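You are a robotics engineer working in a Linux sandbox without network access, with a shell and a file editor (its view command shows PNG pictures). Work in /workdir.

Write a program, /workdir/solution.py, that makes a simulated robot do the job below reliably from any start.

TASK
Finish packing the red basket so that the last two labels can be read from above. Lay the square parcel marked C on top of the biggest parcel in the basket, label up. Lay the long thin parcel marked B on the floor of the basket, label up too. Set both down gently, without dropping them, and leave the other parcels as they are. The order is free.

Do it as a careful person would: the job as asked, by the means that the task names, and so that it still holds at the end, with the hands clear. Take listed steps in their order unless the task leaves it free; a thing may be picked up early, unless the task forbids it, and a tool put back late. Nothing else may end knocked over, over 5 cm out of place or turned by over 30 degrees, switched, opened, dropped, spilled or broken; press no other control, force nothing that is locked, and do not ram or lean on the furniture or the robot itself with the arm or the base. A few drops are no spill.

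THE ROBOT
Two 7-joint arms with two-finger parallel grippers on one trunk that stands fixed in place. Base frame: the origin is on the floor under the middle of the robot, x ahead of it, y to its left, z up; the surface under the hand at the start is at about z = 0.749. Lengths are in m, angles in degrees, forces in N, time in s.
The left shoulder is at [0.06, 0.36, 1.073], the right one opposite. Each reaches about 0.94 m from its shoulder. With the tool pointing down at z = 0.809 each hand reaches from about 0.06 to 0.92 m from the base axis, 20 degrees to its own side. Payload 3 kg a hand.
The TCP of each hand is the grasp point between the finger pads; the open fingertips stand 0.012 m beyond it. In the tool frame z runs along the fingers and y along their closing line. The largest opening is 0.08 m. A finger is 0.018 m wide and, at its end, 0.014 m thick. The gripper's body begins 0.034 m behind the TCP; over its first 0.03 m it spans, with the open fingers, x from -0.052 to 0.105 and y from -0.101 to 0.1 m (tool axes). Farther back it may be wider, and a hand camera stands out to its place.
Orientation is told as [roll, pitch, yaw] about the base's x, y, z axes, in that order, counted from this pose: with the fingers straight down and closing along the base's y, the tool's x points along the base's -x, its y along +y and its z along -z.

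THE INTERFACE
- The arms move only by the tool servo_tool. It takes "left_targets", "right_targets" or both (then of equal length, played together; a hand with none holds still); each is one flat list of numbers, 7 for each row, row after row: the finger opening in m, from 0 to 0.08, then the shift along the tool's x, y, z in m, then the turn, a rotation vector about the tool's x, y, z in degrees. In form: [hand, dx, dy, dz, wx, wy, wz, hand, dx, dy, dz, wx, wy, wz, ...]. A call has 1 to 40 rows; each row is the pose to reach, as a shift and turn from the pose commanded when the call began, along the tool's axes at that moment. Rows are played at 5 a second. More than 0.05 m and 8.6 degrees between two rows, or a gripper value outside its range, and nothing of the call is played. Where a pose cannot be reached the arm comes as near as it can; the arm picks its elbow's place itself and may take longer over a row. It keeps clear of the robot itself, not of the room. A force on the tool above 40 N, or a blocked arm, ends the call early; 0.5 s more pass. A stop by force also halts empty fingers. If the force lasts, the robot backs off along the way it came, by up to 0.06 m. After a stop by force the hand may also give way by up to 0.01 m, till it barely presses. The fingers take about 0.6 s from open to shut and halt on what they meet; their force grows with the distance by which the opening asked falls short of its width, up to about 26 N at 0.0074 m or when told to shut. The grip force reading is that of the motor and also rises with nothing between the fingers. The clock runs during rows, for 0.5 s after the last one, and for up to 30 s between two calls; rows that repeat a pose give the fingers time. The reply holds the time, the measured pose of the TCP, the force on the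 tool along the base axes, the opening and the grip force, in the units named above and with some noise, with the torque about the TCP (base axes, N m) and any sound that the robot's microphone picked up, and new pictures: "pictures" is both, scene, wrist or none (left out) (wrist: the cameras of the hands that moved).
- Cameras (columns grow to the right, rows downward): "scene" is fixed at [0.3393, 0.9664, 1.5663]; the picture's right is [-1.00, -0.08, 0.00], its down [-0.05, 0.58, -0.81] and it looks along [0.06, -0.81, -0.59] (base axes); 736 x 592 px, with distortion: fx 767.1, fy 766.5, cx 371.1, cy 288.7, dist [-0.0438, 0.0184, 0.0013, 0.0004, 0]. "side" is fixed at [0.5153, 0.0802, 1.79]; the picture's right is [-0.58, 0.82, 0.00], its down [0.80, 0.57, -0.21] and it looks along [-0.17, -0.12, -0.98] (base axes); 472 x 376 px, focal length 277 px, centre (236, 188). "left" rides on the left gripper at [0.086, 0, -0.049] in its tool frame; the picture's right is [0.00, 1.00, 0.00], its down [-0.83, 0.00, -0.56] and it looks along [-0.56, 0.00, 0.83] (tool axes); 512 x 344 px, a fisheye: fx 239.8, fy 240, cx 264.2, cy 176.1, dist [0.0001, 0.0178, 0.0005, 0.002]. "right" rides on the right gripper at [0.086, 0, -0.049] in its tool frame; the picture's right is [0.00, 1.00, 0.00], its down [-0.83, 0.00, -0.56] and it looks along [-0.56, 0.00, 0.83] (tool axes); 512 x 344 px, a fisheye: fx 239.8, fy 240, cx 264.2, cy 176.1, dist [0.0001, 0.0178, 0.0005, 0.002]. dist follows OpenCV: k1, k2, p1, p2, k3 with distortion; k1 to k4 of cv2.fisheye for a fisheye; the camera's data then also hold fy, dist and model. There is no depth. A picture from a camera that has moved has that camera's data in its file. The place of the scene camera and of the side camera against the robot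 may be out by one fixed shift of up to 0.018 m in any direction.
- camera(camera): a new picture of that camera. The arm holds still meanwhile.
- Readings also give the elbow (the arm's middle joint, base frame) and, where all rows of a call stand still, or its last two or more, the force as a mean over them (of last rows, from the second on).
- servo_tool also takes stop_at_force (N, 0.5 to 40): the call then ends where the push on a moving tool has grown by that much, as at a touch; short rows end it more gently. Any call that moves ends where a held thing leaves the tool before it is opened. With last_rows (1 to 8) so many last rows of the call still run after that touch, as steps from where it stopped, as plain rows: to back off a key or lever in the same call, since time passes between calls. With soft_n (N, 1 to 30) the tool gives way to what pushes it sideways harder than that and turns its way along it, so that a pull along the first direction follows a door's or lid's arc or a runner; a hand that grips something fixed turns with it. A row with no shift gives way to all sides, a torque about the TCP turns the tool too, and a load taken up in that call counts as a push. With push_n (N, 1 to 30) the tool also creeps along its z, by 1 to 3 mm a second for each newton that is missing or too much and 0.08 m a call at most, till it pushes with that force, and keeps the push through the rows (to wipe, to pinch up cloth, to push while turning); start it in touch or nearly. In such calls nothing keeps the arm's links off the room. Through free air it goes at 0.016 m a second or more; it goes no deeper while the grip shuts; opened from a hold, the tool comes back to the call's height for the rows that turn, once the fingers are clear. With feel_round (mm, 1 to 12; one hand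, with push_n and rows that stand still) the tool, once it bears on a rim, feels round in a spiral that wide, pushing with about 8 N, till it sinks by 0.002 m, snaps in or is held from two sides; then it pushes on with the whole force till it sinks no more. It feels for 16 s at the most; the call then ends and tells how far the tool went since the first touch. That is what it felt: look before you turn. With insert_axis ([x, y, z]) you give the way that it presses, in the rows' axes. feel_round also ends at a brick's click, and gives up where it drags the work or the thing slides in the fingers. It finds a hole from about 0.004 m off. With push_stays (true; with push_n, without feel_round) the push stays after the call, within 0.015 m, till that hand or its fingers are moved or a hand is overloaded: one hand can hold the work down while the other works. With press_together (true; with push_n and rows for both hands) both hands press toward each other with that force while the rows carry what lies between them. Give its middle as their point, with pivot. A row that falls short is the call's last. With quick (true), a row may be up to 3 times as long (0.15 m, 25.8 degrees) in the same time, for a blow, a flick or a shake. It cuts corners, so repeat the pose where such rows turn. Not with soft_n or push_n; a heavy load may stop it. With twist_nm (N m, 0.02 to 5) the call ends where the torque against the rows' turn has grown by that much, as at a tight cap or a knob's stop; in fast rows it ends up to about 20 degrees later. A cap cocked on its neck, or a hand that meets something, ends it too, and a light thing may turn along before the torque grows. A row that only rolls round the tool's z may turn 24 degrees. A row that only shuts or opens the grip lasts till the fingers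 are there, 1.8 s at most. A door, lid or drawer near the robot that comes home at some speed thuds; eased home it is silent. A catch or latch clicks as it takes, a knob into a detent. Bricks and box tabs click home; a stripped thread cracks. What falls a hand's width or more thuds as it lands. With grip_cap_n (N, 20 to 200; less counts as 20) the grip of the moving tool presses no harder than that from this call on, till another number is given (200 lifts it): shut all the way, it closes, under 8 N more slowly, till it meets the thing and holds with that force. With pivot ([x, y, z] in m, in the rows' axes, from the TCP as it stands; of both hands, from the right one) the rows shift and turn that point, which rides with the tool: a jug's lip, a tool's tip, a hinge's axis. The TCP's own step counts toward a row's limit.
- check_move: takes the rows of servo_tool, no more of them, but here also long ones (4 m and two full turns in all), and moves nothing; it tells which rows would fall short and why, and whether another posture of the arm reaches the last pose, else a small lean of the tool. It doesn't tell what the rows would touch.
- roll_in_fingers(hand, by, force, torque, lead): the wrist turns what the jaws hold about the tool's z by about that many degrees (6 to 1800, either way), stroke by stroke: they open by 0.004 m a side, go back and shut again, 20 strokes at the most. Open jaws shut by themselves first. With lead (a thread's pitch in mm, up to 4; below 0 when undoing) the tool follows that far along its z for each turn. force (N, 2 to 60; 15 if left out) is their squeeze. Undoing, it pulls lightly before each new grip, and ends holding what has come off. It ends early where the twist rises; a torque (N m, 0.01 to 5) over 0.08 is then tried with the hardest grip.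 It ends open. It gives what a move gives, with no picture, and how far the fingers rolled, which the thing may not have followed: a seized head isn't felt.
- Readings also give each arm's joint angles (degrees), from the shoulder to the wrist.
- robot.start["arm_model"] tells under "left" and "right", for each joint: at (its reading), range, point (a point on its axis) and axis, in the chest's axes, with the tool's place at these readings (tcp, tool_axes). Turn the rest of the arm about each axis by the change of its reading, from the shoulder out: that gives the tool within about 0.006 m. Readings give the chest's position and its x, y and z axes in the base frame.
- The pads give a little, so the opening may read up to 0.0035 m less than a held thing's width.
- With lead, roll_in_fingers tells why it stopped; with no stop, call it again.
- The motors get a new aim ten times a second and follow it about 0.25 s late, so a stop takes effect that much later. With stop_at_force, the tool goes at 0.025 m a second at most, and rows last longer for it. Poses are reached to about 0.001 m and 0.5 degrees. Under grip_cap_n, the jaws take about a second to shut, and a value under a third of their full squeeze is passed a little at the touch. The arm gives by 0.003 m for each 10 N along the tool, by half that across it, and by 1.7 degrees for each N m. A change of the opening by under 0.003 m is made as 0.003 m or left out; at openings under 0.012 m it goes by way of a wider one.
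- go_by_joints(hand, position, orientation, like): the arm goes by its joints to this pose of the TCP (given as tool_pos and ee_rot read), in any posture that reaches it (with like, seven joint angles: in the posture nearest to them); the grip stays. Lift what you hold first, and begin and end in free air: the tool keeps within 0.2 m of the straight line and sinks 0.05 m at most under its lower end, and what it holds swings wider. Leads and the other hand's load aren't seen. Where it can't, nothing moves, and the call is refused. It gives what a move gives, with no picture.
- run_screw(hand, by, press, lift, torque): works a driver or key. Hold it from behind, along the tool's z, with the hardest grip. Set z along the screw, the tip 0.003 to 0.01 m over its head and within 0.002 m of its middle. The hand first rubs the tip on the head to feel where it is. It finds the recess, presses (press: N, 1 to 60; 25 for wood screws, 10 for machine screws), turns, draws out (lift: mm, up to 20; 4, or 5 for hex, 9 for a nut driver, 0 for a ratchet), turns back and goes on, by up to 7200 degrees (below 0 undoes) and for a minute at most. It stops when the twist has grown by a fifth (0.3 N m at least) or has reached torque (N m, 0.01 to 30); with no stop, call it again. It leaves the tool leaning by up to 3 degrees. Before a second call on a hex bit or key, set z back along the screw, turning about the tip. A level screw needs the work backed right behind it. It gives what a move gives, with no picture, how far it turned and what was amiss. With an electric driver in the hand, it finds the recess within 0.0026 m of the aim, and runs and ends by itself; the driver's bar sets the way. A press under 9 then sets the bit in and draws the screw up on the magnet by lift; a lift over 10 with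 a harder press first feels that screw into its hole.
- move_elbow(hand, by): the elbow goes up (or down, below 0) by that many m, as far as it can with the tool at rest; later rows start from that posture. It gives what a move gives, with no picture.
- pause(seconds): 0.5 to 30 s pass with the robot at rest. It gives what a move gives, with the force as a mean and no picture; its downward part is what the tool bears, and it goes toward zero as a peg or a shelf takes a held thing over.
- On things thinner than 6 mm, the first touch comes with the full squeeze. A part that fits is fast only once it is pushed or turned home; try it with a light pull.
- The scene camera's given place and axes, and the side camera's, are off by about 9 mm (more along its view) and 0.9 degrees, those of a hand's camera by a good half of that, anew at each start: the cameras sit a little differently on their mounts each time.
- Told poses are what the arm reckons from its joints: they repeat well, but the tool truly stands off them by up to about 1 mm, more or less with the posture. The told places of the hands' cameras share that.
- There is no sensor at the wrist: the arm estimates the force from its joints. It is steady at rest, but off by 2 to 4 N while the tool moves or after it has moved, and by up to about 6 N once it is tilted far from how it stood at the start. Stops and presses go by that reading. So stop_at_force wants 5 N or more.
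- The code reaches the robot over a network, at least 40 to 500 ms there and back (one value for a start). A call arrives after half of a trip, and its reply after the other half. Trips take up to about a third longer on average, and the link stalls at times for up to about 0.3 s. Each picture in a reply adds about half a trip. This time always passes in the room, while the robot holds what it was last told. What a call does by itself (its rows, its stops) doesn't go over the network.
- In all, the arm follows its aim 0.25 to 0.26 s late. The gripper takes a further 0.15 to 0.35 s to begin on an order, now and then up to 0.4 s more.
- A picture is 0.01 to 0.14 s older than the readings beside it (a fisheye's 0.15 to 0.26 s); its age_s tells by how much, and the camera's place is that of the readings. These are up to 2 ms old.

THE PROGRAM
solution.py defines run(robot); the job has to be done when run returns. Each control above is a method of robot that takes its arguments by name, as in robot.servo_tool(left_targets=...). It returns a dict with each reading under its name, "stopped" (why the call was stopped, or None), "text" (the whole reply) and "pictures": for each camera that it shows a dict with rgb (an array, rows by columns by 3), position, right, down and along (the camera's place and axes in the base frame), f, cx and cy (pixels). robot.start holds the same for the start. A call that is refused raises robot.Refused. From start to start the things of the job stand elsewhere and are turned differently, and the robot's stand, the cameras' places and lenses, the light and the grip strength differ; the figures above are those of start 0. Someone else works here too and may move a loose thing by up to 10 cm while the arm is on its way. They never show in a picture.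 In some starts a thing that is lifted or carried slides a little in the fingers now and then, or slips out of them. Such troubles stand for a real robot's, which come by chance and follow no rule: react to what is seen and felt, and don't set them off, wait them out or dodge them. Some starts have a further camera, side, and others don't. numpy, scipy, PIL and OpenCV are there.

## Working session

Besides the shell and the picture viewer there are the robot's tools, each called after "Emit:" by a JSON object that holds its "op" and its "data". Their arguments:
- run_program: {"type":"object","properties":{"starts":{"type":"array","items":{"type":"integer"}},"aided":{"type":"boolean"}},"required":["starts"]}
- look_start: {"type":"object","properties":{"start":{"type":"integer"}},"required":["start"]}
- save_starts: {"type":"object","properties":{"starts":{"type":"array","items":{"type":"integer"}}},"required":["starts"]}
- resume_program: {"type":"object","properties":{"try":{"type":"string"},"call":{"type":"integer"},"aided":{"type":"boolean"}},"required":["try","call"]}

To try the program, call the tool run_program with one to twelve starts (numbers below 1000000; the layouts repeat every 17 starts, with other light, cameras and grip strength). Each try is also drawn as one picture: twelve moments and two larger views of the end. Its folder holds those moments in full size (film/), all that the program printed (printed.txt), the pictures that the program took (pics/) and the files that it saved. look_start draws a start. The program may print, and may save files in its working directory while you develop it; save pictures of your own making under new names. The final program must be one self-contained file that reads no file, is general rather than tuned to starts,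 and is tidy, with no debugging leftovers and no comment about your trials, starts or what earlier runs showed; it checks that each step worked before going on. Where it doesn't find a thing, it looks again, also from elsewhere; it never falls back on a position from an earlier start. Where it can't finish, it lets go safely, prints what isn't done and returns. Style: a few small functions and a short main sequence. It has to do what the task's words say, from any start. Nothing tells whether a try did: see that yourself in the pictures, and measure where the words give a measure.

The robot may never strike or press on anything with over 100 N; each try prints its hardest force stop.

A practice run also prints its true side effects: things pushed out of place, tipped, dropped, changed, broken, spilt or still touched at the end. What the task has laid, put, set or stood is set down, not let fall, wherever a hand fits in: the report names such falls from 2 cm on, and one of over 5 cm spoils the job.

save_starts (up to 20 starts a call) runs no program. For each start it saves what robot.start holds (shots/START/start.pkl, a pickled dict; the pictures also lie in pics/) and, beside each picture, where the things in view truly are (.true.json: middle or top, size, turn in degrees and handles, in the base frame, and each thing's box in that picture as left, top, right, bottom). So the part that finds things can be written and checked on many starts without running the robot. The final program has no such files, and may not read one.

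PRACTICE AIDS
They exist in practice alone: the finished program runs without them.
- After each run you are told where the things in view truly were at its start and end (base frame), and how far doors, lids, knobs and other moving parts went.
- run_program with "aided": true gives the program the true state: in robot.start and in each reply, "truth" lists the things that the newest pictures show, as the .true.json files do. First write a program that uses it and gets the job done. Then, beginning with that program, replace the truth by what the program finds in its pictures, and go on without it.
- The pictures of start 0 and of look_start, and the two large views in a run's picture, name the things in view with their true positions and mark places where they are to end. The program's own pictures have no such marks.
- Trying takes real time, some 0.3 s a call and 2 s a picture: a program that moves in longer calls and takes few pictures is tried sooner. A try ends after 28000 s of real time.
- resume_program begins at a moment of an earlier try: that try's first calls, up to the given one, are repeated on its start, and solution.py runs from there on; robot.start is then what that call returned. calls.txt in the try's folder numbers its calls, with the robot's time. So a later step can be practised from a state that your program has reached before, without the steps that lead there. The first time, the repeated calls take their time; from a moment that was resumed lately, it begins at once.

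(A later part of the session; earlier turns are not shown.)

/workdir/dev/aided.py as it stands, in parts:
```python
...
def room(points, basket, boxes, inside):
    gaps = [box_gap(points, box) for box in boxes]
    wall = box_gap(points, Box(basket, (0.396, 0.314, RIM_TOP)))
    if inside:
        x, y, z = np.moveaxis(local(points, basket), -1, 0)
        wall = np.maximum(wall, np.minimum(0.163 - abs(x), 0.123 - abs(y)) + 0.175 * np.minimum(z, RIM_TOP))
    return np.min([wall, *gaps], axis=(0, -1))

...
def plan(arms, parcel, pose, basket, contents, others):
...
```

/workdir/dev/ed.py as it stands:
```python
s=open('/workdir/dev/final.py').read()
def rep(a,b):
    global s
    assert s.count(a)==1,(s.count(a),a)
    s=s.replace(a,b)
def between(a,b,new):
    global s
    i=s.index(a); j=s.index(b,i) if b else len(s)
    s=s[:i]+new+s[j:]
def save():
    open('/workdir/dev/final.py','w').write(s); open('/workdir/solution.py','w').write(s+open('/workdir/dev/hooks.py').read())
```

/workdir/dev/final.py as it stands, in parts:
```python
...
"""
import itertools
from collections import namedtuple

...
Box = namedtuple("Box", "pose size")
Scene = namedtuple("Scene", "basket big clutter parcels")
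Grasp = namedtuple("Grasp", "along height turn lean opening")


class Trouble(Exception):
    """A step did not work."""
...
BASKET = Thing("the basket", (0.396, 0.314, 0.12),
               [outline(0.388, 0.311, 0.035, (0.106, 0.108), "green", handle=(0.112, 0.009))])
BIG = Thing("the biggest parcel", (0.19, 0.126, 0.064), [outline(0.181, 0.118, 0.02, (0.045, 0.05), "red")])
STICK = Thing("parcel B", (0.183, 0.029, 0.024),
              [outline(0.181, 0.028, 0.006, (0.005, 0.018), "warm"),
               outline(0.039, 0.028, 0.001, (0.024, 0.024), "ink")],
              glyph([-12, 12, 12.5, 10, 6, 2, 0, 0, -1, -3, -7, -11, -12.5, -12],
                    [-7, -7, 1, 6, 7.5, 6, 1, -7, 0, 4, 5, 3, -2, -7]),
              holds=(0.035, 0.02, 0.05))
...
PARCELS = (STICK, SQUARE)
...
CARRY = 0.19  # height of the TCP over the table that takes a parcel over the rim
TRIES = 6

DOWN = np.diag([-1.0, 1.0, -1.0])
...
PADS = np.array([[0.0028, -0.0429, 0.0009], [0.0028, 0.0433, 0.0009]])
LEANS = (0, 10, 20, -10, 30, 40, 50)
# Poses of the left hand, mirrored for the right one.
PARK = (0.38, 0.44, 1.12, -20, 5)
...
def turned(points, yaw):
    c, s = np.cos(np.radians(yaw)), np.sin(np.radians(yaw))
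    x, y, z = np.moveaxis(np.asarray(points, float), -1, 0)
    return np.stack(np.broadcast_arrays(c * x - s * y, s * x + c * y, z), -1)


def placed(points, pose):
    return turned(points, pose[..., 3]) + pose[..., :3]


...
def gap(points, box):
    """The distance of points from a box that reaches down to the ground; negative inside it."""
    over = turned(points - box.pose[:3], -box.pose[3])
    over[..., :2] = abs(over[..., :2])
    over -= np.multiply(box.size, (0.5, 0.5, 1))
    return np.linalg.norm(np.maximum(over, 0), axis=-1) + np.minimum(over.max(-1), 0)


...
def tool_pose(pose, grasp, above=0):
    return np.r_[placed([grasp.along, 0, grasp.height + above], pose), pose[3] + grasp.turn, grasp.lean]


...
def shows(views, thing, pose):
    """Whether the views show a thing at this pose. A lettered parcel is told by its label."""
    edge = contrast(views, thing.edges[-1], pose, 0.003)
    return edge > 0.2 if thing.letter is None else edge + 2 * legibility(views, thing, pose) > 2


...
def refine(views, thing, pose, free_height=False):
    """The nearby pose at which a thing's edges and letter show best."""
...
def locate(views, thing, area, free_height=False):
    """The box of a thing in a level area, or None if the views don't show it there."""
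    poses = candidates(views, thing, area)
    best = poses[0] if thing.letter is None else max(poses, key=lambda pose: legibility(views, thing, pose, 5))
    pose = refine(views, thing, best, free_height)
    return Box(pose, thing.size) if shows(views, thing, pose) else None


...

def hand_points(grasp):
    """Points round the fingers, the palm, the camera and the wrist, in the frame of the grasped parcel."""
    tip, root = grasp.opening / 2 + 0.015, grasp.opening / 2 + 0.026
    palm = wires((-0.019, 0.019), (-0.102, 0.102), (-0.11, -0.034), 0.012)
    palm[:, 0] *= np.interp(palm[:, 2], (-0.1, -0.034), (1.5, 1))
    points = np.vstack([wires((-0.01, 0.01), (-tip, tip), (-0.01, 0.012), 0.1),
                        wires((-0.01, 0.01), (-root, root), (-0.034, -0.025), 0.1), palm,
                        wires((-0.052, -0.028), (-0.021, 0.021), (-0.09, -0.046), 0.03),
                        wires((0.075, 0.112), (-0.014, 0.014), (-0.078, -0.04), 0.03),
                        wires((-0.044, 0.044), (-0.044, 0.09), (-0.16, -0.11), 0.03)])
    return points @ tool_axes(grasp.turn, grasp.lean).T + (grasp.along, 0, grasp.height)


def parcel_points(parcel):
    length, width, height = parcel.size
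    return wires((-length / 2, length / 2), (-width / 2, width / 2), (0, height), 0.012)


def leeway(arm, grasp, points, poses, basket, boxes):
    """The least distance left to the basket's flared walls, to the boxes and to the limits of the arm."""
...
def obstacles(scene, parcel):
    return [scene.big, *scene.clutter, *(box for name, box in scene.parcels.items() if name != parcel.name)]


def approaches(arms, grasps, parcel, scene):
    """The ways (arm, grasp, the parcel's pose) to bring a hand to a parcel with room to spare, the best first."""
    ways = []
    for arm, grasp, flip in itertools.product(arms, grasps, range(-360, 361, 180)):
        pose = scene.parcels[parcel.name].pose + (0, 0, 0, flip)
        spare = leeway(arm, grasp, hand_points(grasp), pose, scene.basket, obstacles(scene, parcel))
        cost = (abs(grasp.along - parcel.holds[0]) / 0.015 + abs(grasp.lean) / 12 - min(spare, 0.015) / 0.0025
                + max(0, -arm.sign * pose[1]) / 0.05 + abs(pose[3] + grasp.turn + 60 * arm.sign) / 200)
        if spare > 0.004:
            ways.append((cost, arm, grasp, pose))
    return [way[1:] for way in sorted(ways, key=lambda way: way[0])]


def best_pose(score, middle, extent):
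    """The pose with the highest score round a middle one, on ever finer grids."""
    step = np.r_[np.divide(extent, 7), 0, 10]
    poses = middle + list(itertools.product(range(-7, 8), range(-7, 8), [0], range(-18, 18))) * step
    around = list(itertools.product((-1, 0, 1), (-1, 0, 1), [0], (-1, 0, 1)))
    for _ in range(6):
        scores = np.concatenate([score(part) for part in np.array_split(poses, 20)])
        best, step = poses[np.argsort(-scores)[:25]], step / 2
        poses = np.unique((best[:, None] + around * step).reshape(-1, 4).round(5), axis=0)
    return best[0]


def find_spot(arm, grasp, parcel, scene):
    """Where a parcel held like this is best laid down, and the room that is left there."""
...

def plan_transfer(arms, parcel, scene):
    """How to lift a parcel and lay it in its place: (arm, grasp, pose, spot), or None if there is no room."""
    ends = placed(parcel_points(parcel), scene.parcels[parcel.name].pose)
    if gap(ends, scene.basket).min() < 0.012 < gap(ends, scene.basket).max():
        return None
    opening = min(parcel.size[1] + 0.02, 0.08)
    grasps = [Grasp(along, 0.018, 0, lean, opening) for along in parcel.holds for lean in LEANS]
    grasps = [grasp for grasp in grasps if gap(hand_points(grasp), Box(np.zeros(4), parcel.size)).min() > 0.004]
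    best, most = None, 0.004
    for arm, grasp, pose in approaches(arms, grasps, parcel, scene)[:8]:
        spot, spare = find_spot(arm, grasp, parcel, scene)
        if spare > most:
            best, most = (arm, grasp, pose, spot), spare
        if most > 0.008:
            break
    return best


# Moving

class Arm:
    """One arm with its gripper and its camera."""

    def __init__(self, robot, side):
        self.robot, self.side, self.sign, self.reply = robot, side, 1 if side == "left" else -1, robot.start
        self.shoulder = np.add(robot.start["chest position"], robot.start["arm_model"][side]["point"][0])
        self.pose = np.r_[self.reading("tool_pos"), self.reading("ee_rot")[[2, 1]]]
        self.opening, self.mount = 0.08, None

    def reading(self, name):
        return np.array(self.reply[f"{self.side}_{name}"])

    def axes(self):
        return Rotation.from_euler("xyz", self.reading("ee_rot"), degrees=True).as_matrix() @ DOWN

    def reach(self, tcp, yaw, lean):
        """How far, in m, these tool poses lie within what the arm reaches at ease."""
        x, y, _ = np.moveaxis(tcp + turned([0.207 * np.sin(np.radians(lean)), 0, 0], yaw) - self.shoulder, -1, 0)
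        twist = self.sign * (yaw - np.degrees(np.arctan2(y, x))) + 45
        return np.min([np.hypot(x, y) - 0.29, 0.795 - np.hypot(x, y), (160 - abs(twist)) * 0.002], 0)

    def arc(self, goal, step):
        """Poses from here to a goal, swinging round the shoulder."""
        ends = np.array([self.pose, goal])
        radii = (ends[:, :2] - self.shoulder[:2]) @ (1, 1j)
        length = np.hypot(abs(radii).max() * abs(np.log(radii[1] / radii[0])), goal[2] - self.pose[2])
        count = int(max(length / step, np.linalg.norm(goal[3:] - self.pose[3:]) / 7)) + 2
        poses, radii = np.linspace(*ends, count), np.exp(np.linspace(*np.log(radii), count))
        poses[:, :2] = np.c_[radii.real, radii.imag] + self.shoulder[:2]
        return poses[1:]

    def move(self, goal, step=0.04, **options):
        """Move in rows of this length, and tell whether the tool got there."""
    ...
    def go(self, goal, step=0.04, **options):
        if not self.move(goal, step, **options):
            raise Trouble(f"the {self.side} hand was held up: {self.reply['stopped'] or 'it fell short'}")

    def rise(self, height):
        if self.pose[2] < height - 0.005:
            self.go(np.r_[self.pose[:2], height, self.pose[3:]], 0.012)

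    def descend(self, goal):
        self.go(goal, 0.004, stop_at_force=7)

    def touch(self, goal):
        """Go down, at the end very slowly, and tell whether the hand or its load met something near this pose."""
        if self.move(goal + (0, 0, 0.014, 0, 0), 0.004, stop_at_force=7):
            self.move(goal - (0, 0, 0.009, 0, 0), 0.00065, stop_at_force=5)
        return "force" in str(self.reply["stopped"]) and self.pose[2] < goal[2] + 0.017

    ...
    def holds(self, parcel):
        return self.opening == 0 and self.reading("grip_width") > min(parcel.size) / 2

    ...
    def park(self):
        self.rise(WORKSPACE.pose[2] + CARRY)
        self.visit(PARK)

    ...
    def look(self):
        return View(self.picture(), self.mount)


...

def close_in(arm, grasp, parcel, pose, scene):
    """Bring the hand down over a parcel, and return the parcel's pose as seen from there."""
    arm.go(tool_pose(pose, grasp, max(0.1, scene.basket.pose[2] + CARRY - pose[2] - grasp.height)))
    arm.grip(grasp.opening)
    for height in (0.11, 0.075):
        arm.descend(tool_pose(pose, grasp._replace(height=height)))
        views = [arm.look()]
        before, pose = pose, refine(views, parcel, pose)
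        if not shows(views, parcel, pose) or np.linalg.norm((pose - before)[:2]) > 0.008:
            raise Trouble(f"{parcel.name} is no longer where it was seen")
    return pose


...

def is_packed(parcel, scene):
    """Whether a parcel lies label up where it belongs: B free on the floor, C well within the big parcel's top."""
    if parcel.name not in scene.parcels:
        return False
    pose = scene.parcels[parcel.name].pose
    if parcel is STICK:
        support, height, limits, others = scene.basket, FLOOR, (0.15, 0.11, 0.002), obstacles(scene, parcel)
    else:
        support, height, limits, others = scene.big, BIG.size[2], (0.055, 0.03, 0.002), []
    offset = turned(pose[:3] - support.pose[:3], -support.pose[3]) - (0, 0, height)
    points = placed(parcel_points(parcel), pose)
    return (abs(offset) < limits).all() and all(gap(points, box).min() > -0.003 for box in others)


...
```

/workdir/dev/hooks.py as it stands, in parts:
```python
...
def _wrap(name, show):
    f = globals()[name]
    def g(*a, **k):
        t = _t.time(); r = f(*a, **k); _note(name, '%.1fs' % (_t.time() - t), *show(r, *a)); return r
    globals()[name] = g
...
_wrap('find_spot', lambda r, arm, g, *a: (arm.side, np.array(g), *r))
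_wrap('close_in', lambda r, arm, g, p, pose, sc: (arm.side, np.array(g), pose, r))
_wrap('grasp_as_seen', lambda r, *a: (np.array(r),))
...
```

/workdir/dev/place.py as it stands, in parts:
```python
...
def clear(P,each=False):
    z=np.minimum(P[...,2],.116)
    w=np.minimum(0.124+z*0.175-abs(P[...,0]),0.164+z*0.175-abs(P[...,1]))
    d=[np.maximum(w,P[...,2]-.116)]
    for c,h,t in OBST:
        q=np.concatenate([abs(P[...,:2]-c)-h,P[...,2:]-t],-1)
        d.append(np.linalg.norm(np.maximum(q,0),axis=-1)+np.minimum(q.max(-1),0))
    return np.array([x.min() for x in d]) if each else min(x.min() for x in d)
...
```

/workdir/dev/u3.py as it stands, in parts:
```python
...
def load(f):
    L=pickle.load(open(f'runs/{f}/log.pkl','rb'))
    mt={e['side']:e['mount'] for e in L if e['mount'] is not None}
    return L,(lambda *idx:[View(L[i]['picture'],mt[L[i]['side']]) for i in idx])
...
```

Emit:
{"op": "run_program", "data": {"starts": [14,8,0,1], "aided": true}}

```text
start 14: the program ran to its end; ended at 803 s after 270 calls; force stops 0; side effects: none; picture: runs/013_start14/film.png
truly, at the start (base frame, m): square parcel middle [0.381, 0.153, 0.757], turned -75.0 degrees; big parcel middle [0.74, 0.073, 0.777], turned -98.0 degrees; thin stick parcel middle [0.439, -0.214, 0.753], turned -91.0 degrees; red basket top [0.673, 0.028, 0.745], turned -98.0 degrees; red basket middle [0.673, 0.028, 0.801], turned -98.0 degrees; tiny parcel middle [0.681, -0.099, 0.752], turned -8.0 degrees
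truly, at the end (base frame, m): square parcel middle [0.377, 0.155, 0.757], turned -75.0 degrees; big parcel middle [0.74, 0.073, 0.777], turned -98.0 degrees; thin stick parcel middle [0.438, -0.212, 0.753], turned -92.0 degrees; red basket top [0.673, 0.028, 0.745], turned -98.0 degrees
B 0 140 ok ; B 0 120 ok ; B 5 120 ok ; B 10 0 ok ; B 10 100 ok ; B 10 80 ok ; B 15 140 ok ; B 20 60 ok ; B 20 120 ok ; B 20 100 ok ; B 30 160 ok ; B 30 140 ok ; B 30 80 ok ; B 40 140 ok ; B 40 60 ok ; B 40 60 ok ; B 50 60 ok ; B 50 80 ok ; B -10 160 ok ; B -10 80 ok ; B -20 60 ok ; C 0 20 ok ; C 0 40 ok ; C 5 0 ok ; C 10 160 ok ; C 10 160 ok ; C 10 20 ok ; C 15 40 ok ; C 20 60 ok ; C 20 80 ok ; C 20 20 ok ; C 30 40 ok ; C 30 40 ok ; C 30 100 ok ; C 40 80 ok ; C 40 60 ok ; C 40 0 ok ; C 50 100 ok ; C 50 160 ok ; C -10 0 ok ; C -10 60 ok ; C -20 100 ok

start 8: the program ran to its end; ended at 656 s after 234 calls; force stops 2, the hardest at 40 N; side effects: none; picture: runs/013_start8/film.png
truly, at the start (base frame, m): square parcel middle [0.331, 0.158, 0.764], turned 42.0 degrees; big parcel middle [0.695, 0.148, 0.784], turned -95.0 degrees; thin stick parcel middle [0.461, -0.235, 0.76], turned -11.0 degrees; red basket top [0.631, 0.099, 0.752], turned -94.0 degrees; red basket middle [0.631, 0.099, 0.808], turned -94.0 degrees; tiny parcel middle [0.646, -0.028, 0.759], turned -5.0 degrees
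truly, at the end (base frame, m): square parcel middle [0.33, 0.16, 0.764], turned 42.0 degrees; big parcel middle [0.695, 0.148, 0.784], turned -95.0 degrees; thin stick parcel middle [0.457, -0.238, 0.76], turned -11.0 degrees; red basket top [0.631, 0.099, 0.752], turned -94.0 degrees
B 0 20 ok ; B 0 20 ok ; B 5 100 ok ; B 10 160 ok ; B 10 80 ok ; B 10 80 ok ; B 15 100 ok ; B 20 160 ok ; B 20 60 ok ; B 20 100 ok ; B 30 40 ok ; B 30 20 ok ; B 30 0 ok ; B 40 20 ok ; B 40 80 ok ; B 40 160 ok ; B 50 160 ok ; B 50 0 ok ; B -10 160 ok ; B -10 160 ok ; B -20 80 ok ; C 10 60 ok ; C 10 140 ok ; C 10 120 ok l passed its limit at 40 N (th; C 15 140 ok ; C 20 60 ok ; C 20 160 ok ; C 20 100 ok ; C 30 140 ok ; C 30 100 ok ; C 30 60 ok  l passed its limit at 40 N (th; C 40 40 ok ; C 40 80 ok ; C 40 120 ok ; C 50 40 ok ; C 50 40 ok

start 0: the program ran to its end; ended at 796 s after 270 calls; force stops 3, the hardest at 43 N; side effects: none; picture: runs/013_start0/film.png
truly, at the start (base frame, m): square parcel middle [0.303, 0.067, 0.765], turned -167.0 degrees; big parcel middle [0.748, 0.141, 0.785], turned -96.0 degrees; thin stick parcel middle [0.517, -0.316, 0.761], turned -100.0 degrees; red basket top [0.683, 0.093, 0.753], turned -95.0 degrees; red basket middle [0.683, 0.093, 0.809], turned -95.0 degrees; tiny parcel middle [0.696, -0.034, 0.76], turned -6.0 degrees; short roll parcel middle [0.785, -0.021, 0.764], turned -96.0 degrees
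truly, at the end (base frame, m): square parcel middle [0.3, 0.069, 0.765], turned -167.0 degrees; big parcel middle [0.748, 0.141, 0.785], turned -96.0 degrees; thin stick parcel middle [0.514, -0.322, 0.761], turned -100.0 degrees; red basket top [0.683, 0.093, 0.753], turned -95.0 degrees
truly, parts that move: left drawer of the table slides from 0 (shut) to 310 (open) mm: 0 at the start, 0 to 0 on the way, 0 at the end
B 0 120 ok ; B 0 80 ok ; B 5 80 ok ; B 10 140 ok ; B 10 0 ok ; B 10 80 ok ; B 15 80 ok ; B 20 80 ok ; B 20 80 ok ; B 20 160 ok  ; B 30 140 ok ; B 30 0 ok ; B 30 0 ok ; B 40 100 ok ; B 40 0 ok ; B 40 140 ok ; B 50 160 ok ; B 50 100 ok ; B -10 100 ok ; B -10 140 ok ol passed its limit at 40 N (t; B -20 0 ok ; C 0 100 ok ; C 0 0 ok ; C 5 0 ok ; C 10 80 ok ; C 10 100 ol passed its limit at 43 N (t ; C 10 80 ok ; C 15 20 ok ; C 20 120 ok ; C 20 20 ok ; C 20 20 ok ; C 30 140 ok ; C 30 100 ok ; C 30 80 ok ; C 40 140 ok ; C 40 120 ok ; C 40 80 ok ; C 50 100 ok ; C 50 20 ok ; C -10 20 ok l passed its limit at 40 N (th; C -10 140 ok ; C -20 0 ok

start 1: the program ran to its end; ended at 765 s after 270 calls; force stops 3, the hardest at 50 N; side effects: none; picture: runs/013_start1/film.png
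truly, at the start (base frame, m): square parcel middle [0.405, 0.294, 0.757], turned 7.0 degrees; big parcel middle [0.75, 0.156, 0.777], turned -89.0 degrees; thin stick parcel middle [0.622, -0.231, 0.753], turned -22.0 degrees; red basket top [0.691, 0.102, 0.745], turned -89.0 degrees; tiny parcel middle [0.717, -0.023, 0.752], turned 0.0 degrees; red basket middle [0.691, 0.102, 0.801], turned -89.0 degrees; short roll parcel middle [0.805, 0.0, 0.756], turned -90.0 degrees
truly, at the end (base frame, m): square parcel middle [0.403, 0.296, 0.757], turned 7.0 degrees; big parcel middle [0.75, 0.156, 0.777], turned -89.0 degrees; thin stick parcel middle [0.624, -0.236, 0.753], turned -23.0 degrees; red basket top [0.691, 0.102, 0.745], turned -89.0 degrees
B 0 120 ok ; B 0 60 ok ; B 5 60 ok ; B 10 20 ok ; B 10 100 ok ; B 10 20 ok ; B 15 20 ok ; B 20 40 ok ; B 20 80 ok ; B 20 40 ok ; B 30 120 ok ; B 30 60 ok ; B 30 0 ok ; B 40 120 ok ; B 40 120 ok ; B 40 120 ok ; B 50 20 ok ; B 50 20 ok ; B -10 80 ok ; B -10 100 ok ; B -20 20 ok ; C 0 80 ok ; C 0 20 ok ; C 5 100 ok ; C 10 0 ok l passed its limit at 40 N (th; C 10 80 ok ; C 10 20 ok ; C 15 160 ol passed its limit at 40 N (t ; C 20 20 ok ; C 20 20 ok ; C 20 0 ok ; C 30 80 ok ; C 30 20 ok ; C 30 0 ok ; C 40 20 ok ; C 40 0 ok ; C 40 0 ok ; C 50 20 ok ; C 50 80 ok ; C -10 80 ok ; C -10 80 ok l passed its limit at 50 N (th; C -20 80 ok
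```

```bash
cd /workdir/dev && python - <<'E'
from ed import *
rep("import itertools\n","import functools\nimport itertools\n")
rep('''Grasp = namedtuple("Grasp", "along height turn lean opening")
''','''Grasp = namedtuple("Grasp", "along height turn lean opening")
Way = namedtuple("Way", "arm grasp pose spare cost")
''')
rep("LEANS = (0, 10, 20, -10, 30, 40, 50)\n","GRIP_LEANS = (0, 10, 20, -10, 30)\nPRESS_LEANS = (0, 20, 40, 50)\n")
rep("def hand_points(grasp):","@functools.cache\ndef hand_points(grasp):")
between("def approaches(","def best_pose",'''def approaches(arms, grasps, parcel, pose, scene):
    """The ways to bring a hand to a parcel at this pose with room to spare, the easiest first."""
    ways, poses = [], pose + np.outer(range(-2, 3), (0, 0, 0, 180))
    for arm, grasp in itertools.product(arms, grasps):
        spares = leeway(arm, grasp, hand_points(grasp), poses, scene.basket, obstacles(scene, parcel))
        costs = (abs(grasp.along - grasps[0].along) / 0.015 + abs(grasp.lean) / 12 - np.minimum(spares, 0.015) / 0.0025
                 + max(0, -arm.sign * pose[1]) / 0.05 + abs(poses[:, 3] + grasp.turn + 60 * arm.sign) / 200)
        ways += [Way(arm, grasp, *rest) for rest in zip(poses, spares, costs)]
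    return sorted((way for way in ways if way.spare > MARGIN), key=lambda way: way.cost)


def grips(arms, parcel, pose, scene):
    """The ways to grip a parcel at this pose; none if it would catch under the basket's rim when lifted."""
    gaps = gap(placed(parcel_points(parcel), pose), scene.basket)
    if gaps.min() < 0.012 < gaps.max():
        return []
    opening = min(parcel.size[1] + 0.02, 0.08)
    grasps = [Grasp(along, 0.018, 0, lean, opening) for along in parcel.holds for lean in GRIP_LEANS]
    return approaches(arms, grasps, parcel, pose, scene)


''')
rep("TRIES = 6\n","MARGIN = 0.004  # least room that a planned pose leaves\nTRIES = 6  # for each parcel\n")
between("def plan_transfer(","# Moving",'''def plan_transfer(arms, parcel, scene):
    """The way to grip a parcel and the spot to lay it on, or None if there is no room."""
    best, most = None, MARGIN
    for count, way in enumerate(grips(arms, parcel, scene.parcels[parcel.name].pose, scene)):
        spot, spare = find_spot(way.arm, way.grasp, parcel, scene)
        if spare > most:
            best, most = (way, spot), spare
        if most > 2 * MARGIN or (best and count >= 8):
            break
    return best


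def plan_slide(arms, parcel, scene):
    """The way to press on a parcel and the shift after which it is easy to grip, near the basket; or None."""
    pose, boxes, plans = scene.parcels[parcel.name].pose, obstacles(scene, parcel), []
    presses = [Grasp(along * parcel.size[0], parcel.size[2] + 0.013, turn, lean, 0)
               for along in (0, 0.2, -0.2) for turn in range(0, 180, 15) for lean in PRESS_LEANS]
    ways = approaches(arms, presses, parcel, pose, scene)

    def is_free(way, shift):
        hand, path = hand_points(way.grasp), way.pose + np.linspace(shift / 4, shift, 4)
        return (leeway(way.arm, way.grasp, hand, path, scene.basket, boxes).min() > MARGIN
                and leeway(way.arm, way.grasp, parcel_points(parcel), path[-1], scene.basket, boxes) > 4 * MARGIN)

    for length, heading in itertools.product((0.04, 0.06, 0.09, 0.12), range(0, 360, 20)):
        shift = np.r_[turned([length, 0, 0], heading), 0]
        before, after = gap(np.array([pose, pose + shift])[:, :3], scene.basket)
        if after < max(before - length / 2, 0.15):
            grip = next((way for way in grips(arms, parcel, pose + shift, scene) if way.spare > 3 * MARGIN), None)
            if press := grip and next((way for way in ways if is_free(way, shift)), None):
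                plans.append((press.cost + grip.cost + length / 0.02, press, shift))
    return min(plans, key=lambda plan: plan[0])[1:] if plans else None


''')
between("    def reach(","    def arc(",'''    def reach(self, tcp, yaw, lean):
        """How far, in m, these tool poses lie within the arm's easy reach and clear of the other, parked hand."""
        wrist = (tcp + turned([0.207 * np.sin(np.radians(lean)), 0, 0], yaw)) @ (1, 1j, 0)
        radius, parked = wrist - self.shoulder @ (1, 1j, 0), complex(PARK[0], -self.sign * PARK[1])
        twist = self.sign * (yaw - np.angle(radius, deg=True)) + 45
        return np.min([abs(radius) - 0.31, 0.795 - abs(radius), (160 - abs(twist)) / 500, abs(wrist - parked) - 0.25], 0)

''')
between("    def rise(","    def descend(",'''    def rise(self, height):
        """Go straight up to at least this height, also if a jolt stops the hand on its way."""
        for _ in range(5):
            if self.pose[2] > height - 0.005 or self.move(np.r_[self.pose[:2], height, self.pose[3:]], 0.012):
                return
        raise Trouble(f"the {self.side} hand cannot rise")

''')
between("def close_in(","def is_packed(",'''def close_in(way, parcel, scene):
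    """Bring the hand down over a parcel, and return the parcel's pose as seen from there."""
    arm, grasp, pose = way[:3]
    arm.go(tool_pose(pose, grasp, max(0.1, scene.basket.pose[2] + CARRY - pose[2] - grasp.height)))
    arm.grip(grasp.opening)
    for height in (0.11, 0.075):
        arm.descend(tool_pose(pose, grasp._replace(height=height)))
        views = [arm.look()]
        before, pose = pose, refine(views, parcel, pose)
        if not shows(views, parcel, pose) or np.linalg.norm((pose - before)[:2]) > 0.008:
            raise Trouble(f"{parcel.name} is no longer where it was seen")
    return pose


def pick(arm, grasp, parcel, pose, scene):
    """Grip a parcel from just above it and lift it higher than the rim."""
    arm.descend(tool_pose(pose, grasp, 0.035))
    arm.go(tool_pose(pose, grasp), 0.002, stop_at_force=7)
    arm.grip(0)
    if abs(arm.reading("grip_width") - parcel.size[1]) > 0.004:
        arm.grip(grasp.opening)
        raise Trouble(f"{parcel.name} was not squarely between the fingers")
    arm.rise(scene.basket.pose[2] + CARRY)
    if not arm.holds(parcel):
        raise Trouble(f"{parcel.name} slipped out of the fingers")


def grasp_as_seen(arm, grasp, parcel, spot, view):
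    """The grasp corrected for how far the parcel has slid in the fingers."""
    expected = np.r_[spot[:2], arm.pose[2] - grasp.height, spot[3]]
    seen = refine([view], parcel, expected, True)
    if not shows([view], parcel, seen):
        raise Trouble(f"{parcel.name} has shifted too far in the fingers")
    along, _, height = turned(arm.pose[:3] - seen[:3], -spot[3])
    return grasp._replace(along=along, height=height)


def deliver(arms, arm, grasp, parcel, spot, scene):
    """Carry the held parcel over its spot, see that all is still as planned, and lower it till it rests."""
    arm.go(arm.over(tool_pose(spot, grasp)), 0.03)
    views = {each: each.look() for each in arms}
    basket = locate(list(views.values()), BASKET, Box(scene.basket.pose, (0.7, 0.7)))
    if basket and np.linalg.norm((basket.pose - scene.basket.pose)[:2]) > 0.025:
        raise Trouble("the basket has moved")
    if parcel is STICK:
        grasp = grasp_as_seen(arm, grasp, parcel, spot, views[arm])
        arm.go(arm.over(tool_pose(spot, grasp)), 0.004)
    if not (arm.holds(parcel) and arm.touch(tool_pose(spot, grasp))):
        raise Trouble(f"{parcel.name} did not come to rest in its place")


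def transfer(arms, parcel, scene, way, spot):
    """Take a parcel to its spot and let go of it; if that goes wrong while it is held, lay it back."""
    arm, grasp, pose = way.arm, way.grasp, close_in(way, parcel, scene)
    try:
        pick(arm, grasp, parcel, pose, scene)
        deliver(arms, arm, grasp, parcel, spot, scene)
    except (Trouble, arm.robot.Refused):
        if arm.holds(parcel):
            arm.rise(scene.basket.pose[2] + CARRY)
            arm.move(arm.over(tool_pose(pose, grasp)), 0.03)
            arm.touch(tool_pose(pose, grasp))
        raise
    finally:
        arm.grip(arm.opening or min(parcel.size[1] + 0.007, 0.08))


def slide(parcel, scene, way, shift):
    """Shift a parcel along its support, with the shut fingertips resting on its top."""
    if not way.arm.touch(tool_pose(close_in(way, parcel, scene), way.grasp)):
        raise Trouble(f"the fingers did not land on {parcel.name}")
    way.arm.go(way.arm.pose + np.r_[shift, 0], 0.004, push_n=5)


def advance(arms, parcel, scene):
    """Pack a parcel, or first slide it to where it can be gripped; then take the hands clear."""
    try:
        if plan := plan_transfer(arms, parcel, scene):
            transfer(arms, parcel, scene, *plan)
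        elif plan := plan_slide(arms, parcel, scene):
            slide(parcel, scene, *plan)
        else:
            raise Trouble(f"no hand gets at {parcel.name}")
    except Trouble as trouble:
        print(f"Looking again, as {trouble}.")
    for arm in arms:
        arm.park()
        arm.grip(0.08)


''')
rep('''    def rise(self, height):''','''    def over(self, goal):
        return np.r_[goal[:2], self.pose[2], goal[3:]]

    def rise(self, height):''')
h=open('hooks.py').read()
h=h.replace("_wrap('close_in', lambda r, arm, g, p, pose, sc: (arm.side, np.array(g), pose, r))","_wrap('close_in', lambda r, w, p, sc: (w.arm.side, np.array(w.grasp), w.pose, r, w.spare))\n_wrap('plan_slide', lambda r, *a: (r[0].arm.side, np.array(r[0].grasp), r[0].spare, r[1]) if r else (None,))")
open('hooks.py','w').write(h)
save()
E
cat > u7.py <<'E'
import sys,pickle,time; sys.path.insert(0,'/workdir/dev')
from final import *
np.set_printoptions(precision=3,suppress=True,linewidth=200)
class R: start=pickle.load(open('/workdir/shots/0/start.pkl','rb'))
arms=[Arm(R,'left'),Arm(R,'right')]
def scene_at(b):
    rel=lambda x,y,yaw: np.r_[placed([x,y,.004],b),b[3]+yaw]
    return Scene(Box(b,BASKET.size),Box(rel(-.053,.060,0),BIG.size),[Box(rel(.125,.024,90),(.073,.034,.024)),Box(rel(.104,.112,0),(.105,.027,.024))],{})
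if __name__=='__main__':
  rng=np.random.default_rng(int(sys.argv[1])); n=[0,0,0]; t0=time.time()
  while time.time()-t0<float(sys.argv[2]):
    b=np.array([rng.uniform(.63,.72),rng.uniform(-.05,.22),.75,rng.uniform(-98,-85)]); sc=scene_at(b)
    th=PARCELS[rng.integers(2)]
    p=np.array([rng.uniform(.26,.72),rng.uniform(-.58,.1) if th is STICK else rng.uniform(-.12,.56),.75,rng.uniform(-90,90)])
    if gap(placed(parcel_points(th),p),Box(b,(.336,.258,.12))).min()<0: continue
    sc.parcels[th.name]=Box(p,th.size)
    if grips(arms,th,p,sc): n[0]+=1; continue
    t=time.time(); pl=plan_slide(arms,th,sc); n[1 if pl else 2]+=1
    if not pl or n[1]<14: print(th.name,p,'basket',b[[0,1,3]],'gap %.3f'%gap(p[:3],sc.basket),'%.1fs'%(time.time()-t),pl and (pl[0].arm.side,np.array(pl[0].grasp),round(pl[0].spare,3),pl[1]))
  print(n)
E
ls ../shots | head -3; python u7.py 0 200 & python u7.py 1 200 | grep "None\|^\["; wait
```

```text
0
1
10
parcel C [ 0.518  0.293  0.75  68.28 ] basket [  0.712   0.196 -87.975] gap 0.033 0.8s None
parcel C [ 0.483  0.245  0.75  81.36 ] basket [  0.637   0.108 -97.394] gap 0.013 0.8s None
parcel B [ 0.552  0.068  0.75  81.512] basket [  0.714   0.216 -93.03 ] gap -0.002 0.7s None
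parcel B [ 0.524  0.001  0.75  84.072] basket [  0.697   0.136 -94.625] gap 0.004 0.8s None
parcel B [  0.521  -0.23    0.75  -33.275] basket [  0.652  -0.039 -93.52 ] gap 0.001 0.6s None
parcel C [  0.491   0.164   0.75  -79.927] basket [  0.668   0.071 -88.588] gap 0.017 0.8s None
parcel B [  0.552   0.074   0.75  -84.057] basket [  0.719   0.118 -94.213] gap 0.006 1.0s None
parcel B [ 0.688 -0.134  0.75  10.965] basket [  0.71    0.063 -86.261] gap -0.003 0.9s None
parcel B [  0.485  -0.136   0.75  -74.009] basket [  0.64    0.02  -91.889] gap -0.007 0.6s None
parcel B [ 0.647 -0.219  0.75   5.217] basket [  0.648  -0.011 -85.561] gap 0.009 1.1s None
parcel C [ 0.534  0.269  0.75  77.257] basket [  0.706   0.154 -95.912] gap 0.026 0.8s None
[1383, 218, 11]
parcel C [ 0.415  0.146  0.75  70.249] basket [  0.662   0.104 -93.816] gap 0.092 0.9s ('left', array([ 0.   ,  0.045, 75.   ,  0.   ,  0.   ]), np.float64(0.018), array([-0.031,  0.026,  0.   ,  0.   ]))
parcel C [  0.289   0.374   0.75  -74.202] basket [  0.675   0.151 -95.696] gap 0.249 0.6s ('left', array([ 0.   ,  0.045, 30.   , 40.   ,  0.   ]), np.float64(0.024), array([0.09, 0.  , 0.  , 0.  ]))
parcel C [ 0.472  0.225  0.75  52.14 ] basket [  0.691   0.036 -88.759] gap 0.058 0.9s ('left', array([ 0.015,  0.045, 90.   ,  0.   ,  0.   ]), np.float64(0.014), array([-0.056,  0.021,  0.   ,  0.   ]))
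parcel B [ 0.455  0.086  0.75  85.317] basket [  0.693   0.172 -85.236] gap 0.088 1.1s ('left', array([ 0.   ,  0.037, 75.   ,  0.   ,  0.   ]), np.float64(0.022), array([-0.031,  0.026,  0.   ,  0.   ]))
parcel B [ 0.59  -0.141  0.75  20.041] basket [  0.65    0.101 -97.842] gap 0.049 0.7s ('right', array([-0.037,  0.037, 60.   ,  0.   ,  0.   ]), np.float64(0.014), array([-0.03 , -0.052,  0.   ,  0.   ]))
parcel B [ 0.475 -0.02   0.75  32.524] basket [  0.707   0.172 -92.913] gap 0.065 1.0s ('right', array([ 0.   ,  0.037, 15.   ,  0.   ,  0.   ]), np.float64(0.016), array([-0.038,  0.014,  0.   ,  0.   ]))
parcel B [ 0.524  0.089  0.75  60.668] basket [  0.716   0.143 -85.253] gap 0.039 0.7s ('left', array([  0.   ,   0.037, 135.   ,  50.   ,   0.   ]), np.float64(0.016), array([-0.06,  0.  ,  0.  ,  0.  ]))
parcel B [ 0.497 -0.014  0.75  27.423] basket [  0.717   0.192 -85.511] gap 0.079 0.9s ('right', array([ 0.   ,  0.037, 30.   ,  0.   ,  0.   ]), np.float64(0.021), array([-0.038,  0.014,  0.   ,  0.   ]))
parcel B [  0.533  -0.089   0.75  -63.455] basket [  0.708   0.035 -91.395] gap 0.015 0.6s ('right', array([ 0.037,  0.037, 60.   , 50.   ,  0.   ]), np.float64(0.014), array([-0.09,  0.  ,  0.  ,  0.  ]))
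parcel C [  0.466   0.156   0.75  -34.829] basket [  0.655   0.147 -90.613] gap 0.032 0.7s ('left', array([ 0.   ,  0.045, 45.   , 50.   ,  0.   ]), np.float64(0.014), array([-0.069, -0.058,  0.   ,  0.   ]))
parcel B [  0.483  -0.098   0.75  -32.908] basket [  0.711   0.074 -88.183] gap 0.076 0.8s ('right', array([ 0.   ,  0.037, 75.   ,  0.   ,  0.   ]), np.float64(0.018), array([-0.031,  0.026,  0.   ,  0.   ]))
parcel C [ 0.458 -0.027  0.75  29.463] basket [  0.643   0.152 -89.307] gap 0.031 0.8s ('right', array([  0.   ,   0.045, 150.   ,  50.   ,   0.   ]), np.float64(0.015), array([-0.04,  0.  ,  0.  ,  0.  ]))
parcel B [  0.457  -0.011   0.75  -87.383] basket [  0.698   0.068 -85.224] gap 0.090 1.1s ('right', array([  0.   ,   0.037, 120.   ,   0.   ,   0.   ]), np.float64(0.019), array([-0.031,  0.026,  0.   ,  0.   ]))
parcel B [  0.544  -0.026   0.75  -24.631] basket [  0.67    0.165 -97.149] gap 0.008 0.7s None
parcel B [ 0.671 -0.121  0.75  14.452] basket [  0.668   0.085 -87.341] gap 0.008 0.9s None
parcel B [ 0.609 -0.005  0.75   0.779] basket [  0.645   0.2   -96.311] gap 0.010 1.0s None
parcel B [  0.526  -0.131   0.75  -80.65 ] basket [  0.683   0.034 -90.146] gap 0.000 0.7s None
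parcel B [  0.498  -0.035   0.75  -83.275] basket [  0.674   0.008 -97.134] gap 0.012 0.8s None
parcel C [0.628 0.27  0.75  5.441] basket [  0.662   0.062 -85.   ] gap 0.012 0.9s None
parcel C [  0.508   0.284   0.75  -60.063] basket [  0.686   0.139 -93.806] gap 0.030 0.7s None
parcel C [ 0.626 -0.085  0.75  -0.632] basket [  0.712   0.117 -97.851] gap 0.014 0.8s None
parcel B [ 0.554 -0.153  0.75  86.756] basket [  0.711   0.007 -93.231] gap -0.009 0.6s None
parcel B [ 0.648 -0.124  0.75  -4.72 ] basket [  0.686   0.085 -95.881] gap 0.014 1.1s None
parcel B [  0.545  -0.072   0.75  -52.973] basket [  0.671   0.117 -89.376] gap -0.010 0.5s None
[1242, 216, 11]
```

Emit:
{"op": "run_program", "data": {"starts": [214,215,216,218,219,224,234,237,223,226,227,230]}}

```text
start 214: the program ran to its end; ended at 325 s after 118 calls; force stops 0; side effects: none; picture: runs/014_start214/film.png
truly, at the start (base frame, m): square parcel middle [0.275, 0.22, 0.765], turned -17.0 degrees; big parcel middle [0.712, 0.137, 0.785], turned -93.0 degrees; thin stick parcel middle [0.359, -0.368, 0.761], turned -19.0 degrees; red basket top [0.65, 0.086, 0.753], turned -93.0 degrees; red basket middle [0.65, 0.086, 0.809], turned -93.0 degrees; tiny parcel middle [0.669, -0.04, 0.76], turned -3.0 degrees
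truly, at the end (base frame, m): square parcel middle [0.712, 0.138, 0.833], turned 178.0 degrees; big parcel middle [0.712, 0.137, 0.785], turned -93.0 degrees; thin stick parcel middle [0.629, 0.024, 0.765], turned 166.0 degrees; red basket top [0.65, 0.086, 0.753], turned -93.0 degrees
truly, parts that move: left drawer of the table slides from 0 (shut) to 310 (open) mm: 0 at the start, 0 to 0 on the way, 0 at the end
Looking again, as parcel B is no longer where it was seen.

start 215: the program ran to its end; ended at 471 s after 172 calls; force stops 0; side effects: none; picture: runs/014_start215/film.png
truly, at the start (base frame, m): square parcel middle [0.288, 0.429, 0.768], turned -55.0 degrees; big parcel middle [0.722, 0.283, 0.788], turned -85.0 degrees; thin stick parcel middle [0.343, 0.037, 0.764], turned 118.0 degrees; red basket top [0.667, 0.224, 0.756], turned -85.0 degrees; tiny parcel middle [0.704, 0.102, 0.763], turned 5.0 degrees; red basket middle [0.667, 0.224, 0.812], turned -85.0 degrees; short roll parcel middle [0.789, 0.132, 0.767], turned -85.0 degrees
truly, at the end (base frame, m): square parcel middle [0.288, 0.429, 0.768], turned -55.0 degrees; big parcel middle [0.722, 0.283, 0.788], turned -85.0 degrees; thin stick parcel middle [0.655, 0.159, 0.768], turned -5.0 degrees; red basket top [0.667, 0.224, 0.756], turned -85.0 degrees
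Looking again, as parcel C is no longer where it was seen.
Looking again, as parcel C is no longer where it was seen.
Looking again, as parcel C is no longer where it was seen.
Looking again, as parcel C is no longer where it was seen.
Looking again, as parcel C is no longer where it was seen.
Looking again, as parcel C is no longer where it was seen.
Not done: parcel C was not seen lying label up in its place.

start 216: the program ran to its end; ended at 255 s after 99 calls; force stops 0; side effects: none; picture: runs/014_start216/film.png
truly, at the start (base frame, m): square parcel middle [0.307, 0.216, 0.766], turned 69.0 degrees; big parcel middle [0.747, 0.094, 0.786], turned -93.0 degrees; thin stick parcel middle [0.331, -0.271, 0.762], turned -96.0 degrees; red basket top [0.684, 0.044, 0.754], turned -93.0 degrees; tiny parcel middle [0.702, -0.083, 0.761], turned -4.0 degrees; red basket middle [0.684, 0.044, 0.81], turned -93.0 degrees; short roll parcel middle [0.791, -0.066, 0.765], turned -94.0 degrees
truly, at the end (base frame, m): square parcel middle [0.75, 0.095, 0.834], turned -3.0 degrees; big parcel middle [0.747, 0.094, 0.786], turned -93.0 degrees; thin stick parcel middle [0.675, -0.021, 0.766], turned -11.0 degrees; red basket top [0.684, 0.044, 0.754], turned -93.0 degrees
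truly, parts that move: left drawer of the table slides from 0 (shut) to 310 (open) mm: 0 at the start, 0 to 0 on the way, 0 at the end; right drawer of the table slides from 0 (shut) to 310 (open) mm: 0 at the start, 0 to 0 on the way, 0 at the end

start 218: the program ran to its end; ended at 258 s after 99 calls; force stops 0; side effects: none; picture: runs/014_start218/film.png
truly, at the start (base frame, m): square parcel middle [0.381, 0.153, 0.757], turned -75.0 degrees; big parcel middle [0.74, 0.073, 0.777], turned -98.0 degrees; thin stick parcel middle [0.439, -0.213, 0.753], turned -91.0 degrees; red basket top [0.673, 0.028, 0.745], turned -98.0 degrees; tiny parcel middle [0.681, -0.099, 0.752], turned -8.0 degrees; short roll parcel middle [0.771, -0.09, 0.756], turned -98.0 degrees; red basket middle [0.673, 0.028, 0.801], turned -98.0 degrees
truly, at the end (base frame, m): square parcel middle [0.738, 0.073, 0.825], turned -8.0 degrees; big parcel middle [0.74, 0.073, 0.777], turned -98.0 degrees; thin stick parcel middle [0.646, -0.031, 0.757], turned 162.0 degrees; red basket top [0.673, 0.028, 0.745], turned -98.0 degrees
truly, parts that move: left drawer of the table slides from 0 (shut) to 310 (open) mm: 0 at the start, 0 to 0 on the way, 0 at the end; right drawer of the table slides from 0 (shut) to 310 (open) mm: 0 at the start, 0 to 0 on the way, 0 at the end

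start 219: the program ran to its end; ended at 288 s after 99 calls; force stops 0; side effects: none; picture: runs/014_start219/film.png
truly, at the start (base frame, m): square parcel middle [0.466, 0.136, 0.761], turned 12.0 degrees; big parcel middle [0.774, 0.117, 0.781], turned -97.0 degrees; thin stick parcel middle [0.308, -0.193, 0.757], turned -73.0 degrees; red basket top [0.708, 0.072, 0.749], turned -97.0 degrees; tiny parcel middle [0.717, -0.056, 0.756], turned -8.0 degrees; red basket middle [0.708, 0.072, 0.805], turned -97.0 degrees; short roll parcel middle [0.807, -0.045, 0.76], turned -98.0 degrees
truly, at the end (base frame, m): square parcel middle [0.774, 0.117, 0.829], turned -7.0 degrees; big parcel middle [0.774, 0.117, 0.781], turned -97.0 degrees; thin stick parcel middle [0.688, 0.008, 0.761], turned -19.0 degrees; red basket top [0.708, 0.072, 0.749], turned -97.0 degrees

start 224: the program ran to its end; ended at 324 s after 118 calls; force stops 0; side effects: none; picture: runs/014_start224/film.png
truly, at the start (base frame, m): square parcel middle [0.359, 0.469, 0.776], turned -177.0 degrees; big parcel middle [0.711, 0.132, 0.796], turned -92.0 degrees; thin stick parcel middle [0.503, -0.157, 0.772], turned -141.0 degrees; red basket top [0.649, 0.081, 0.764], turned -92.0 degrees; red basket middle [0.649, 0.081, 0.82], turned -92.0 degrees; tiny parcel middle [0.669, -0.045, 0.771], turned -3.0 degrees
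truly, at the end (base frame, m): square parcel middle [0.709, 0.134, 0.844], turned 178.0 degrees; big parcel middle [0.711, 0.132, 0.796], turned -92.0 degrees; thin stick parcel middle [0.629, 0.018, 0.776], turned 167.0 degrees; red basket top [0.649, 0.081, 0.764], turned -92.0 degrees
truly, parts that move: left drawer of the table slides from 0 (shut) to 310 (open) mm: 0 at the start, 0 to 0 on the way, 0 at the end; right drawer of the table slides from 0 (shut) to 310 (open) mm: 0 at the start, 0 to 0 on the way, 0 at the end
Looking again, as parcel B is no longer where it was seen.

start 234: the program ran to its end; ended at 1057 s after 437 calls; force stops 0; side effects: none; picture: runs/014_start234/film.png
truly, at the start (base frame, m): square parcel middle [0.339, 0.099, 0.772], turned -174.0 degrees; big parcel middle [0.723, 0.093, 0.792], turned -97.0 degrees; thin stick parcel middle [0.524, -0.194, 0.768], turned -16.0 degrees; red basket top [0.657, 0.047, 0.76], turned -96.0 degrees; red basket middle [0.657, 0.047, 0.816], turned -96.0 degrees; tiny parcel middle [0.667, -0.081, 0.767], turned -7.0 degrees; short roll parcel middle [0.757, -0.069, 0.771], turned -97.0 degrees
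truly, at the end (base frame, m): square parcel middle [0.724, 0.094, 0.84], turned 173.0 degrees; big parcel middle [0.723, 0.093, 0.792], turned -97.0 degrees; thin stick parcel middle [0.524, -0.194, 0.768], turned -16.0 degrees; red basket top [0.657, 0.047, 0.76], turned -96.0 degrees
Looking again, as parcel B is no longer where it was seen.
Looking again, as parcel B is no longer where it was seen.
Looking again, as parcel B is no longer where it was seen.
Looking again, as parcel B is no longer where it was seen.
Looking again, as parcel B is no longer where it was seen.
Looking again, as parcel B is no longer where it was seen.
Not done: parcel B was not seen lying label up in its place.

start 237: the program ran to its end; ended at 423 s after 140 calls; force stops 0; side effects: none; picture: runs/014_start237/film.png
truly, at the start (base frame, m): square parcel middle [0.407, 0.284, 0.775], turned -112.0 degrees; big parcel middle [0.71, 0.204, 0.795], turned -89.0 degrees; thin stick parcel middle [0.489, -0.352, 0.771], turned 173.0 degrees; red basket top [0.652, 0.149, 0.763], turned -88.0 degrees; red basket middle [0.652, 0.149, 0.819], turned -88.0 degrees; tiny parcel middle [0.68, 0.024, 0.77], turned 1.0 degrees; short roll parcel middle [0.767, 0.048, 0.774], turned -89.0 degrees
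truly, at the end (base frame, m): square parcel middle [0.711, 0.205, 0.843], turned 2.0 degrees; big parcel middle [0.71, 0.204, 0.795], turned -89.0 degrees; thin stick parcel middle [0.636, 0.084, 0.775], turned -9.0 degrees; red basket top [0.652, 0.149, 0.763], turned -88.0 degrees
Looking again, as parcel B is no longer where it was seen.

start 223: the program ran to its end; ended at 263 s after 99 calls; force stops 0; side effects: none; picture: runs/014_start223/film.png
truly, at the start (base frame, m): square parcel middle [0.395, 0.279, 0.771], turned -70.0 degrees; big parcel middle [0.718, 0.141, 0.791], turned -93.0 degrees; thin stick parcel middle [0.386, -0.187, 0.767], turned -81.0 degrees; red basket top [0.656, 0.091, 0.759], turned -93.0 degrees; tiny parcel middle [0.674, -0.036, 0.766], turned -3.0 degrees; red basket middle [0.656, 0.091, 0.815], turned -93.0 degrees; short roll parcel middle [0.763, -0.018, 0.77], turned -93.0 degrees
truly, at the end (base frame, m): square parcel middle [0.716, 0.143, 0.839], turned -3.0 degrees; big parcel middle [0.718, 0.141, 0.791], turned -93.0 degrees; thin stick parcel middle [0.632, 0.026, 0.771], turned 166.0 degrees; red basket top [0.656, 0.091, 0.759], turned -93.0 degrees

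start 226: the program ran to its end; ended at 253 s after 99 calls; force stops 0; side effects: none; picture: runs/014_start226/film.png
truly, at the start (base frame, m): square parcel middle [0.432, 0.032, 0.764], turned 132.0 degrees; big parcel middle [0.727, 0.041, 0.784], turned -98.0 degrees; thin stick parcel middle [0.334, -0.498, 0.76], turned -136.0 degrees; red basket top [0.66, -0.004, 0.752], turned -98.0 degrees; red basket middle [0.66, -0.004, 0.808], turned -98.0 degrees
truly, at the end (base frame, m): square parcel middle [0.726, 0.042, 0.832], turned 171.0 degrees; big parcel middle [0.727, 0.041, 0.784], turned -98.0 degrees; thin stick parcel middle [0.635, -0.066, 0.764], turned -19.0 degrees; red basket top [0.66, -0.004, 0.752], turned -98.0 degrees

start 227: the program ran to its end; ended at 306 s after 99 calls; force stops 0; side effects: none; picture: runs/014_start227/film.png
truly, at the start (base frame, m): square parcel middle [0.416, 0.341, 0.763], turned 50.0 degrees; big parcel middle [0.837, 0.118, 0.783], turned -88.0 degrees; thin stick parcel middle [0.496, -0.398, 0.759], turned -163.0 degrees; red basket top [0.779, 0.062, 0.751], turned -87.0 degrees
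truly, at the end (base frame, m): square parcel middle [0.814, 0.137, 0.831], turned -177.0 degrees; big parcel middle [0.837, 0.118, 0.783], turned -88.0 degrees; thin stick parcel middle [0.764, -0.001, 0.763], turned -8.0 degrees; red basket top [0.779, 0.062, 0.751], turned -87.0 degrees
truly, parts that move: left drawer of the table slides from 0 (shut) to 310 (open) mm: 0 at the start, 0 to 0 on the way, 0 at the end

start 230: the program ran to its end; ended at 339 s after 118 calls; force stops 0; side effects: none; picture: runs/014_start230/film.png
truly, at the start (base frame, m): square parcel middle [0.393, -0.042, 0.761], turned -115.0 degrees; big parcel middle [0.715, 0.152, 0.781], turned -95.0 degrees; thin stick parcel middle [0.324, -0.422, 0.757], turned 63.0 degrees; red basket top [0.651, 0.104, 0.749], turned -94.0 degrees; red basket middle [0.652, 0.104, 0.805], turned -94.0 degrees; tiny parcel middle [0.666, -0.023, 0.756], turned -5.0 degrees
truly, at the end (base frame, m): square parcel middle [0.699, 0.139, 0.829], turned 23.0 degrees; big parcel middle [0.715, 0.152, 0.781], turned -95.0 degrees; thin stick parcel middle [0.64, 0.041, 0.761], turned 173.0 degrees; red basket top [0.652, 0.104, 0.749], turned -94.0 degrees
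Looking again, as parcel C is no longer where it was seen.
```

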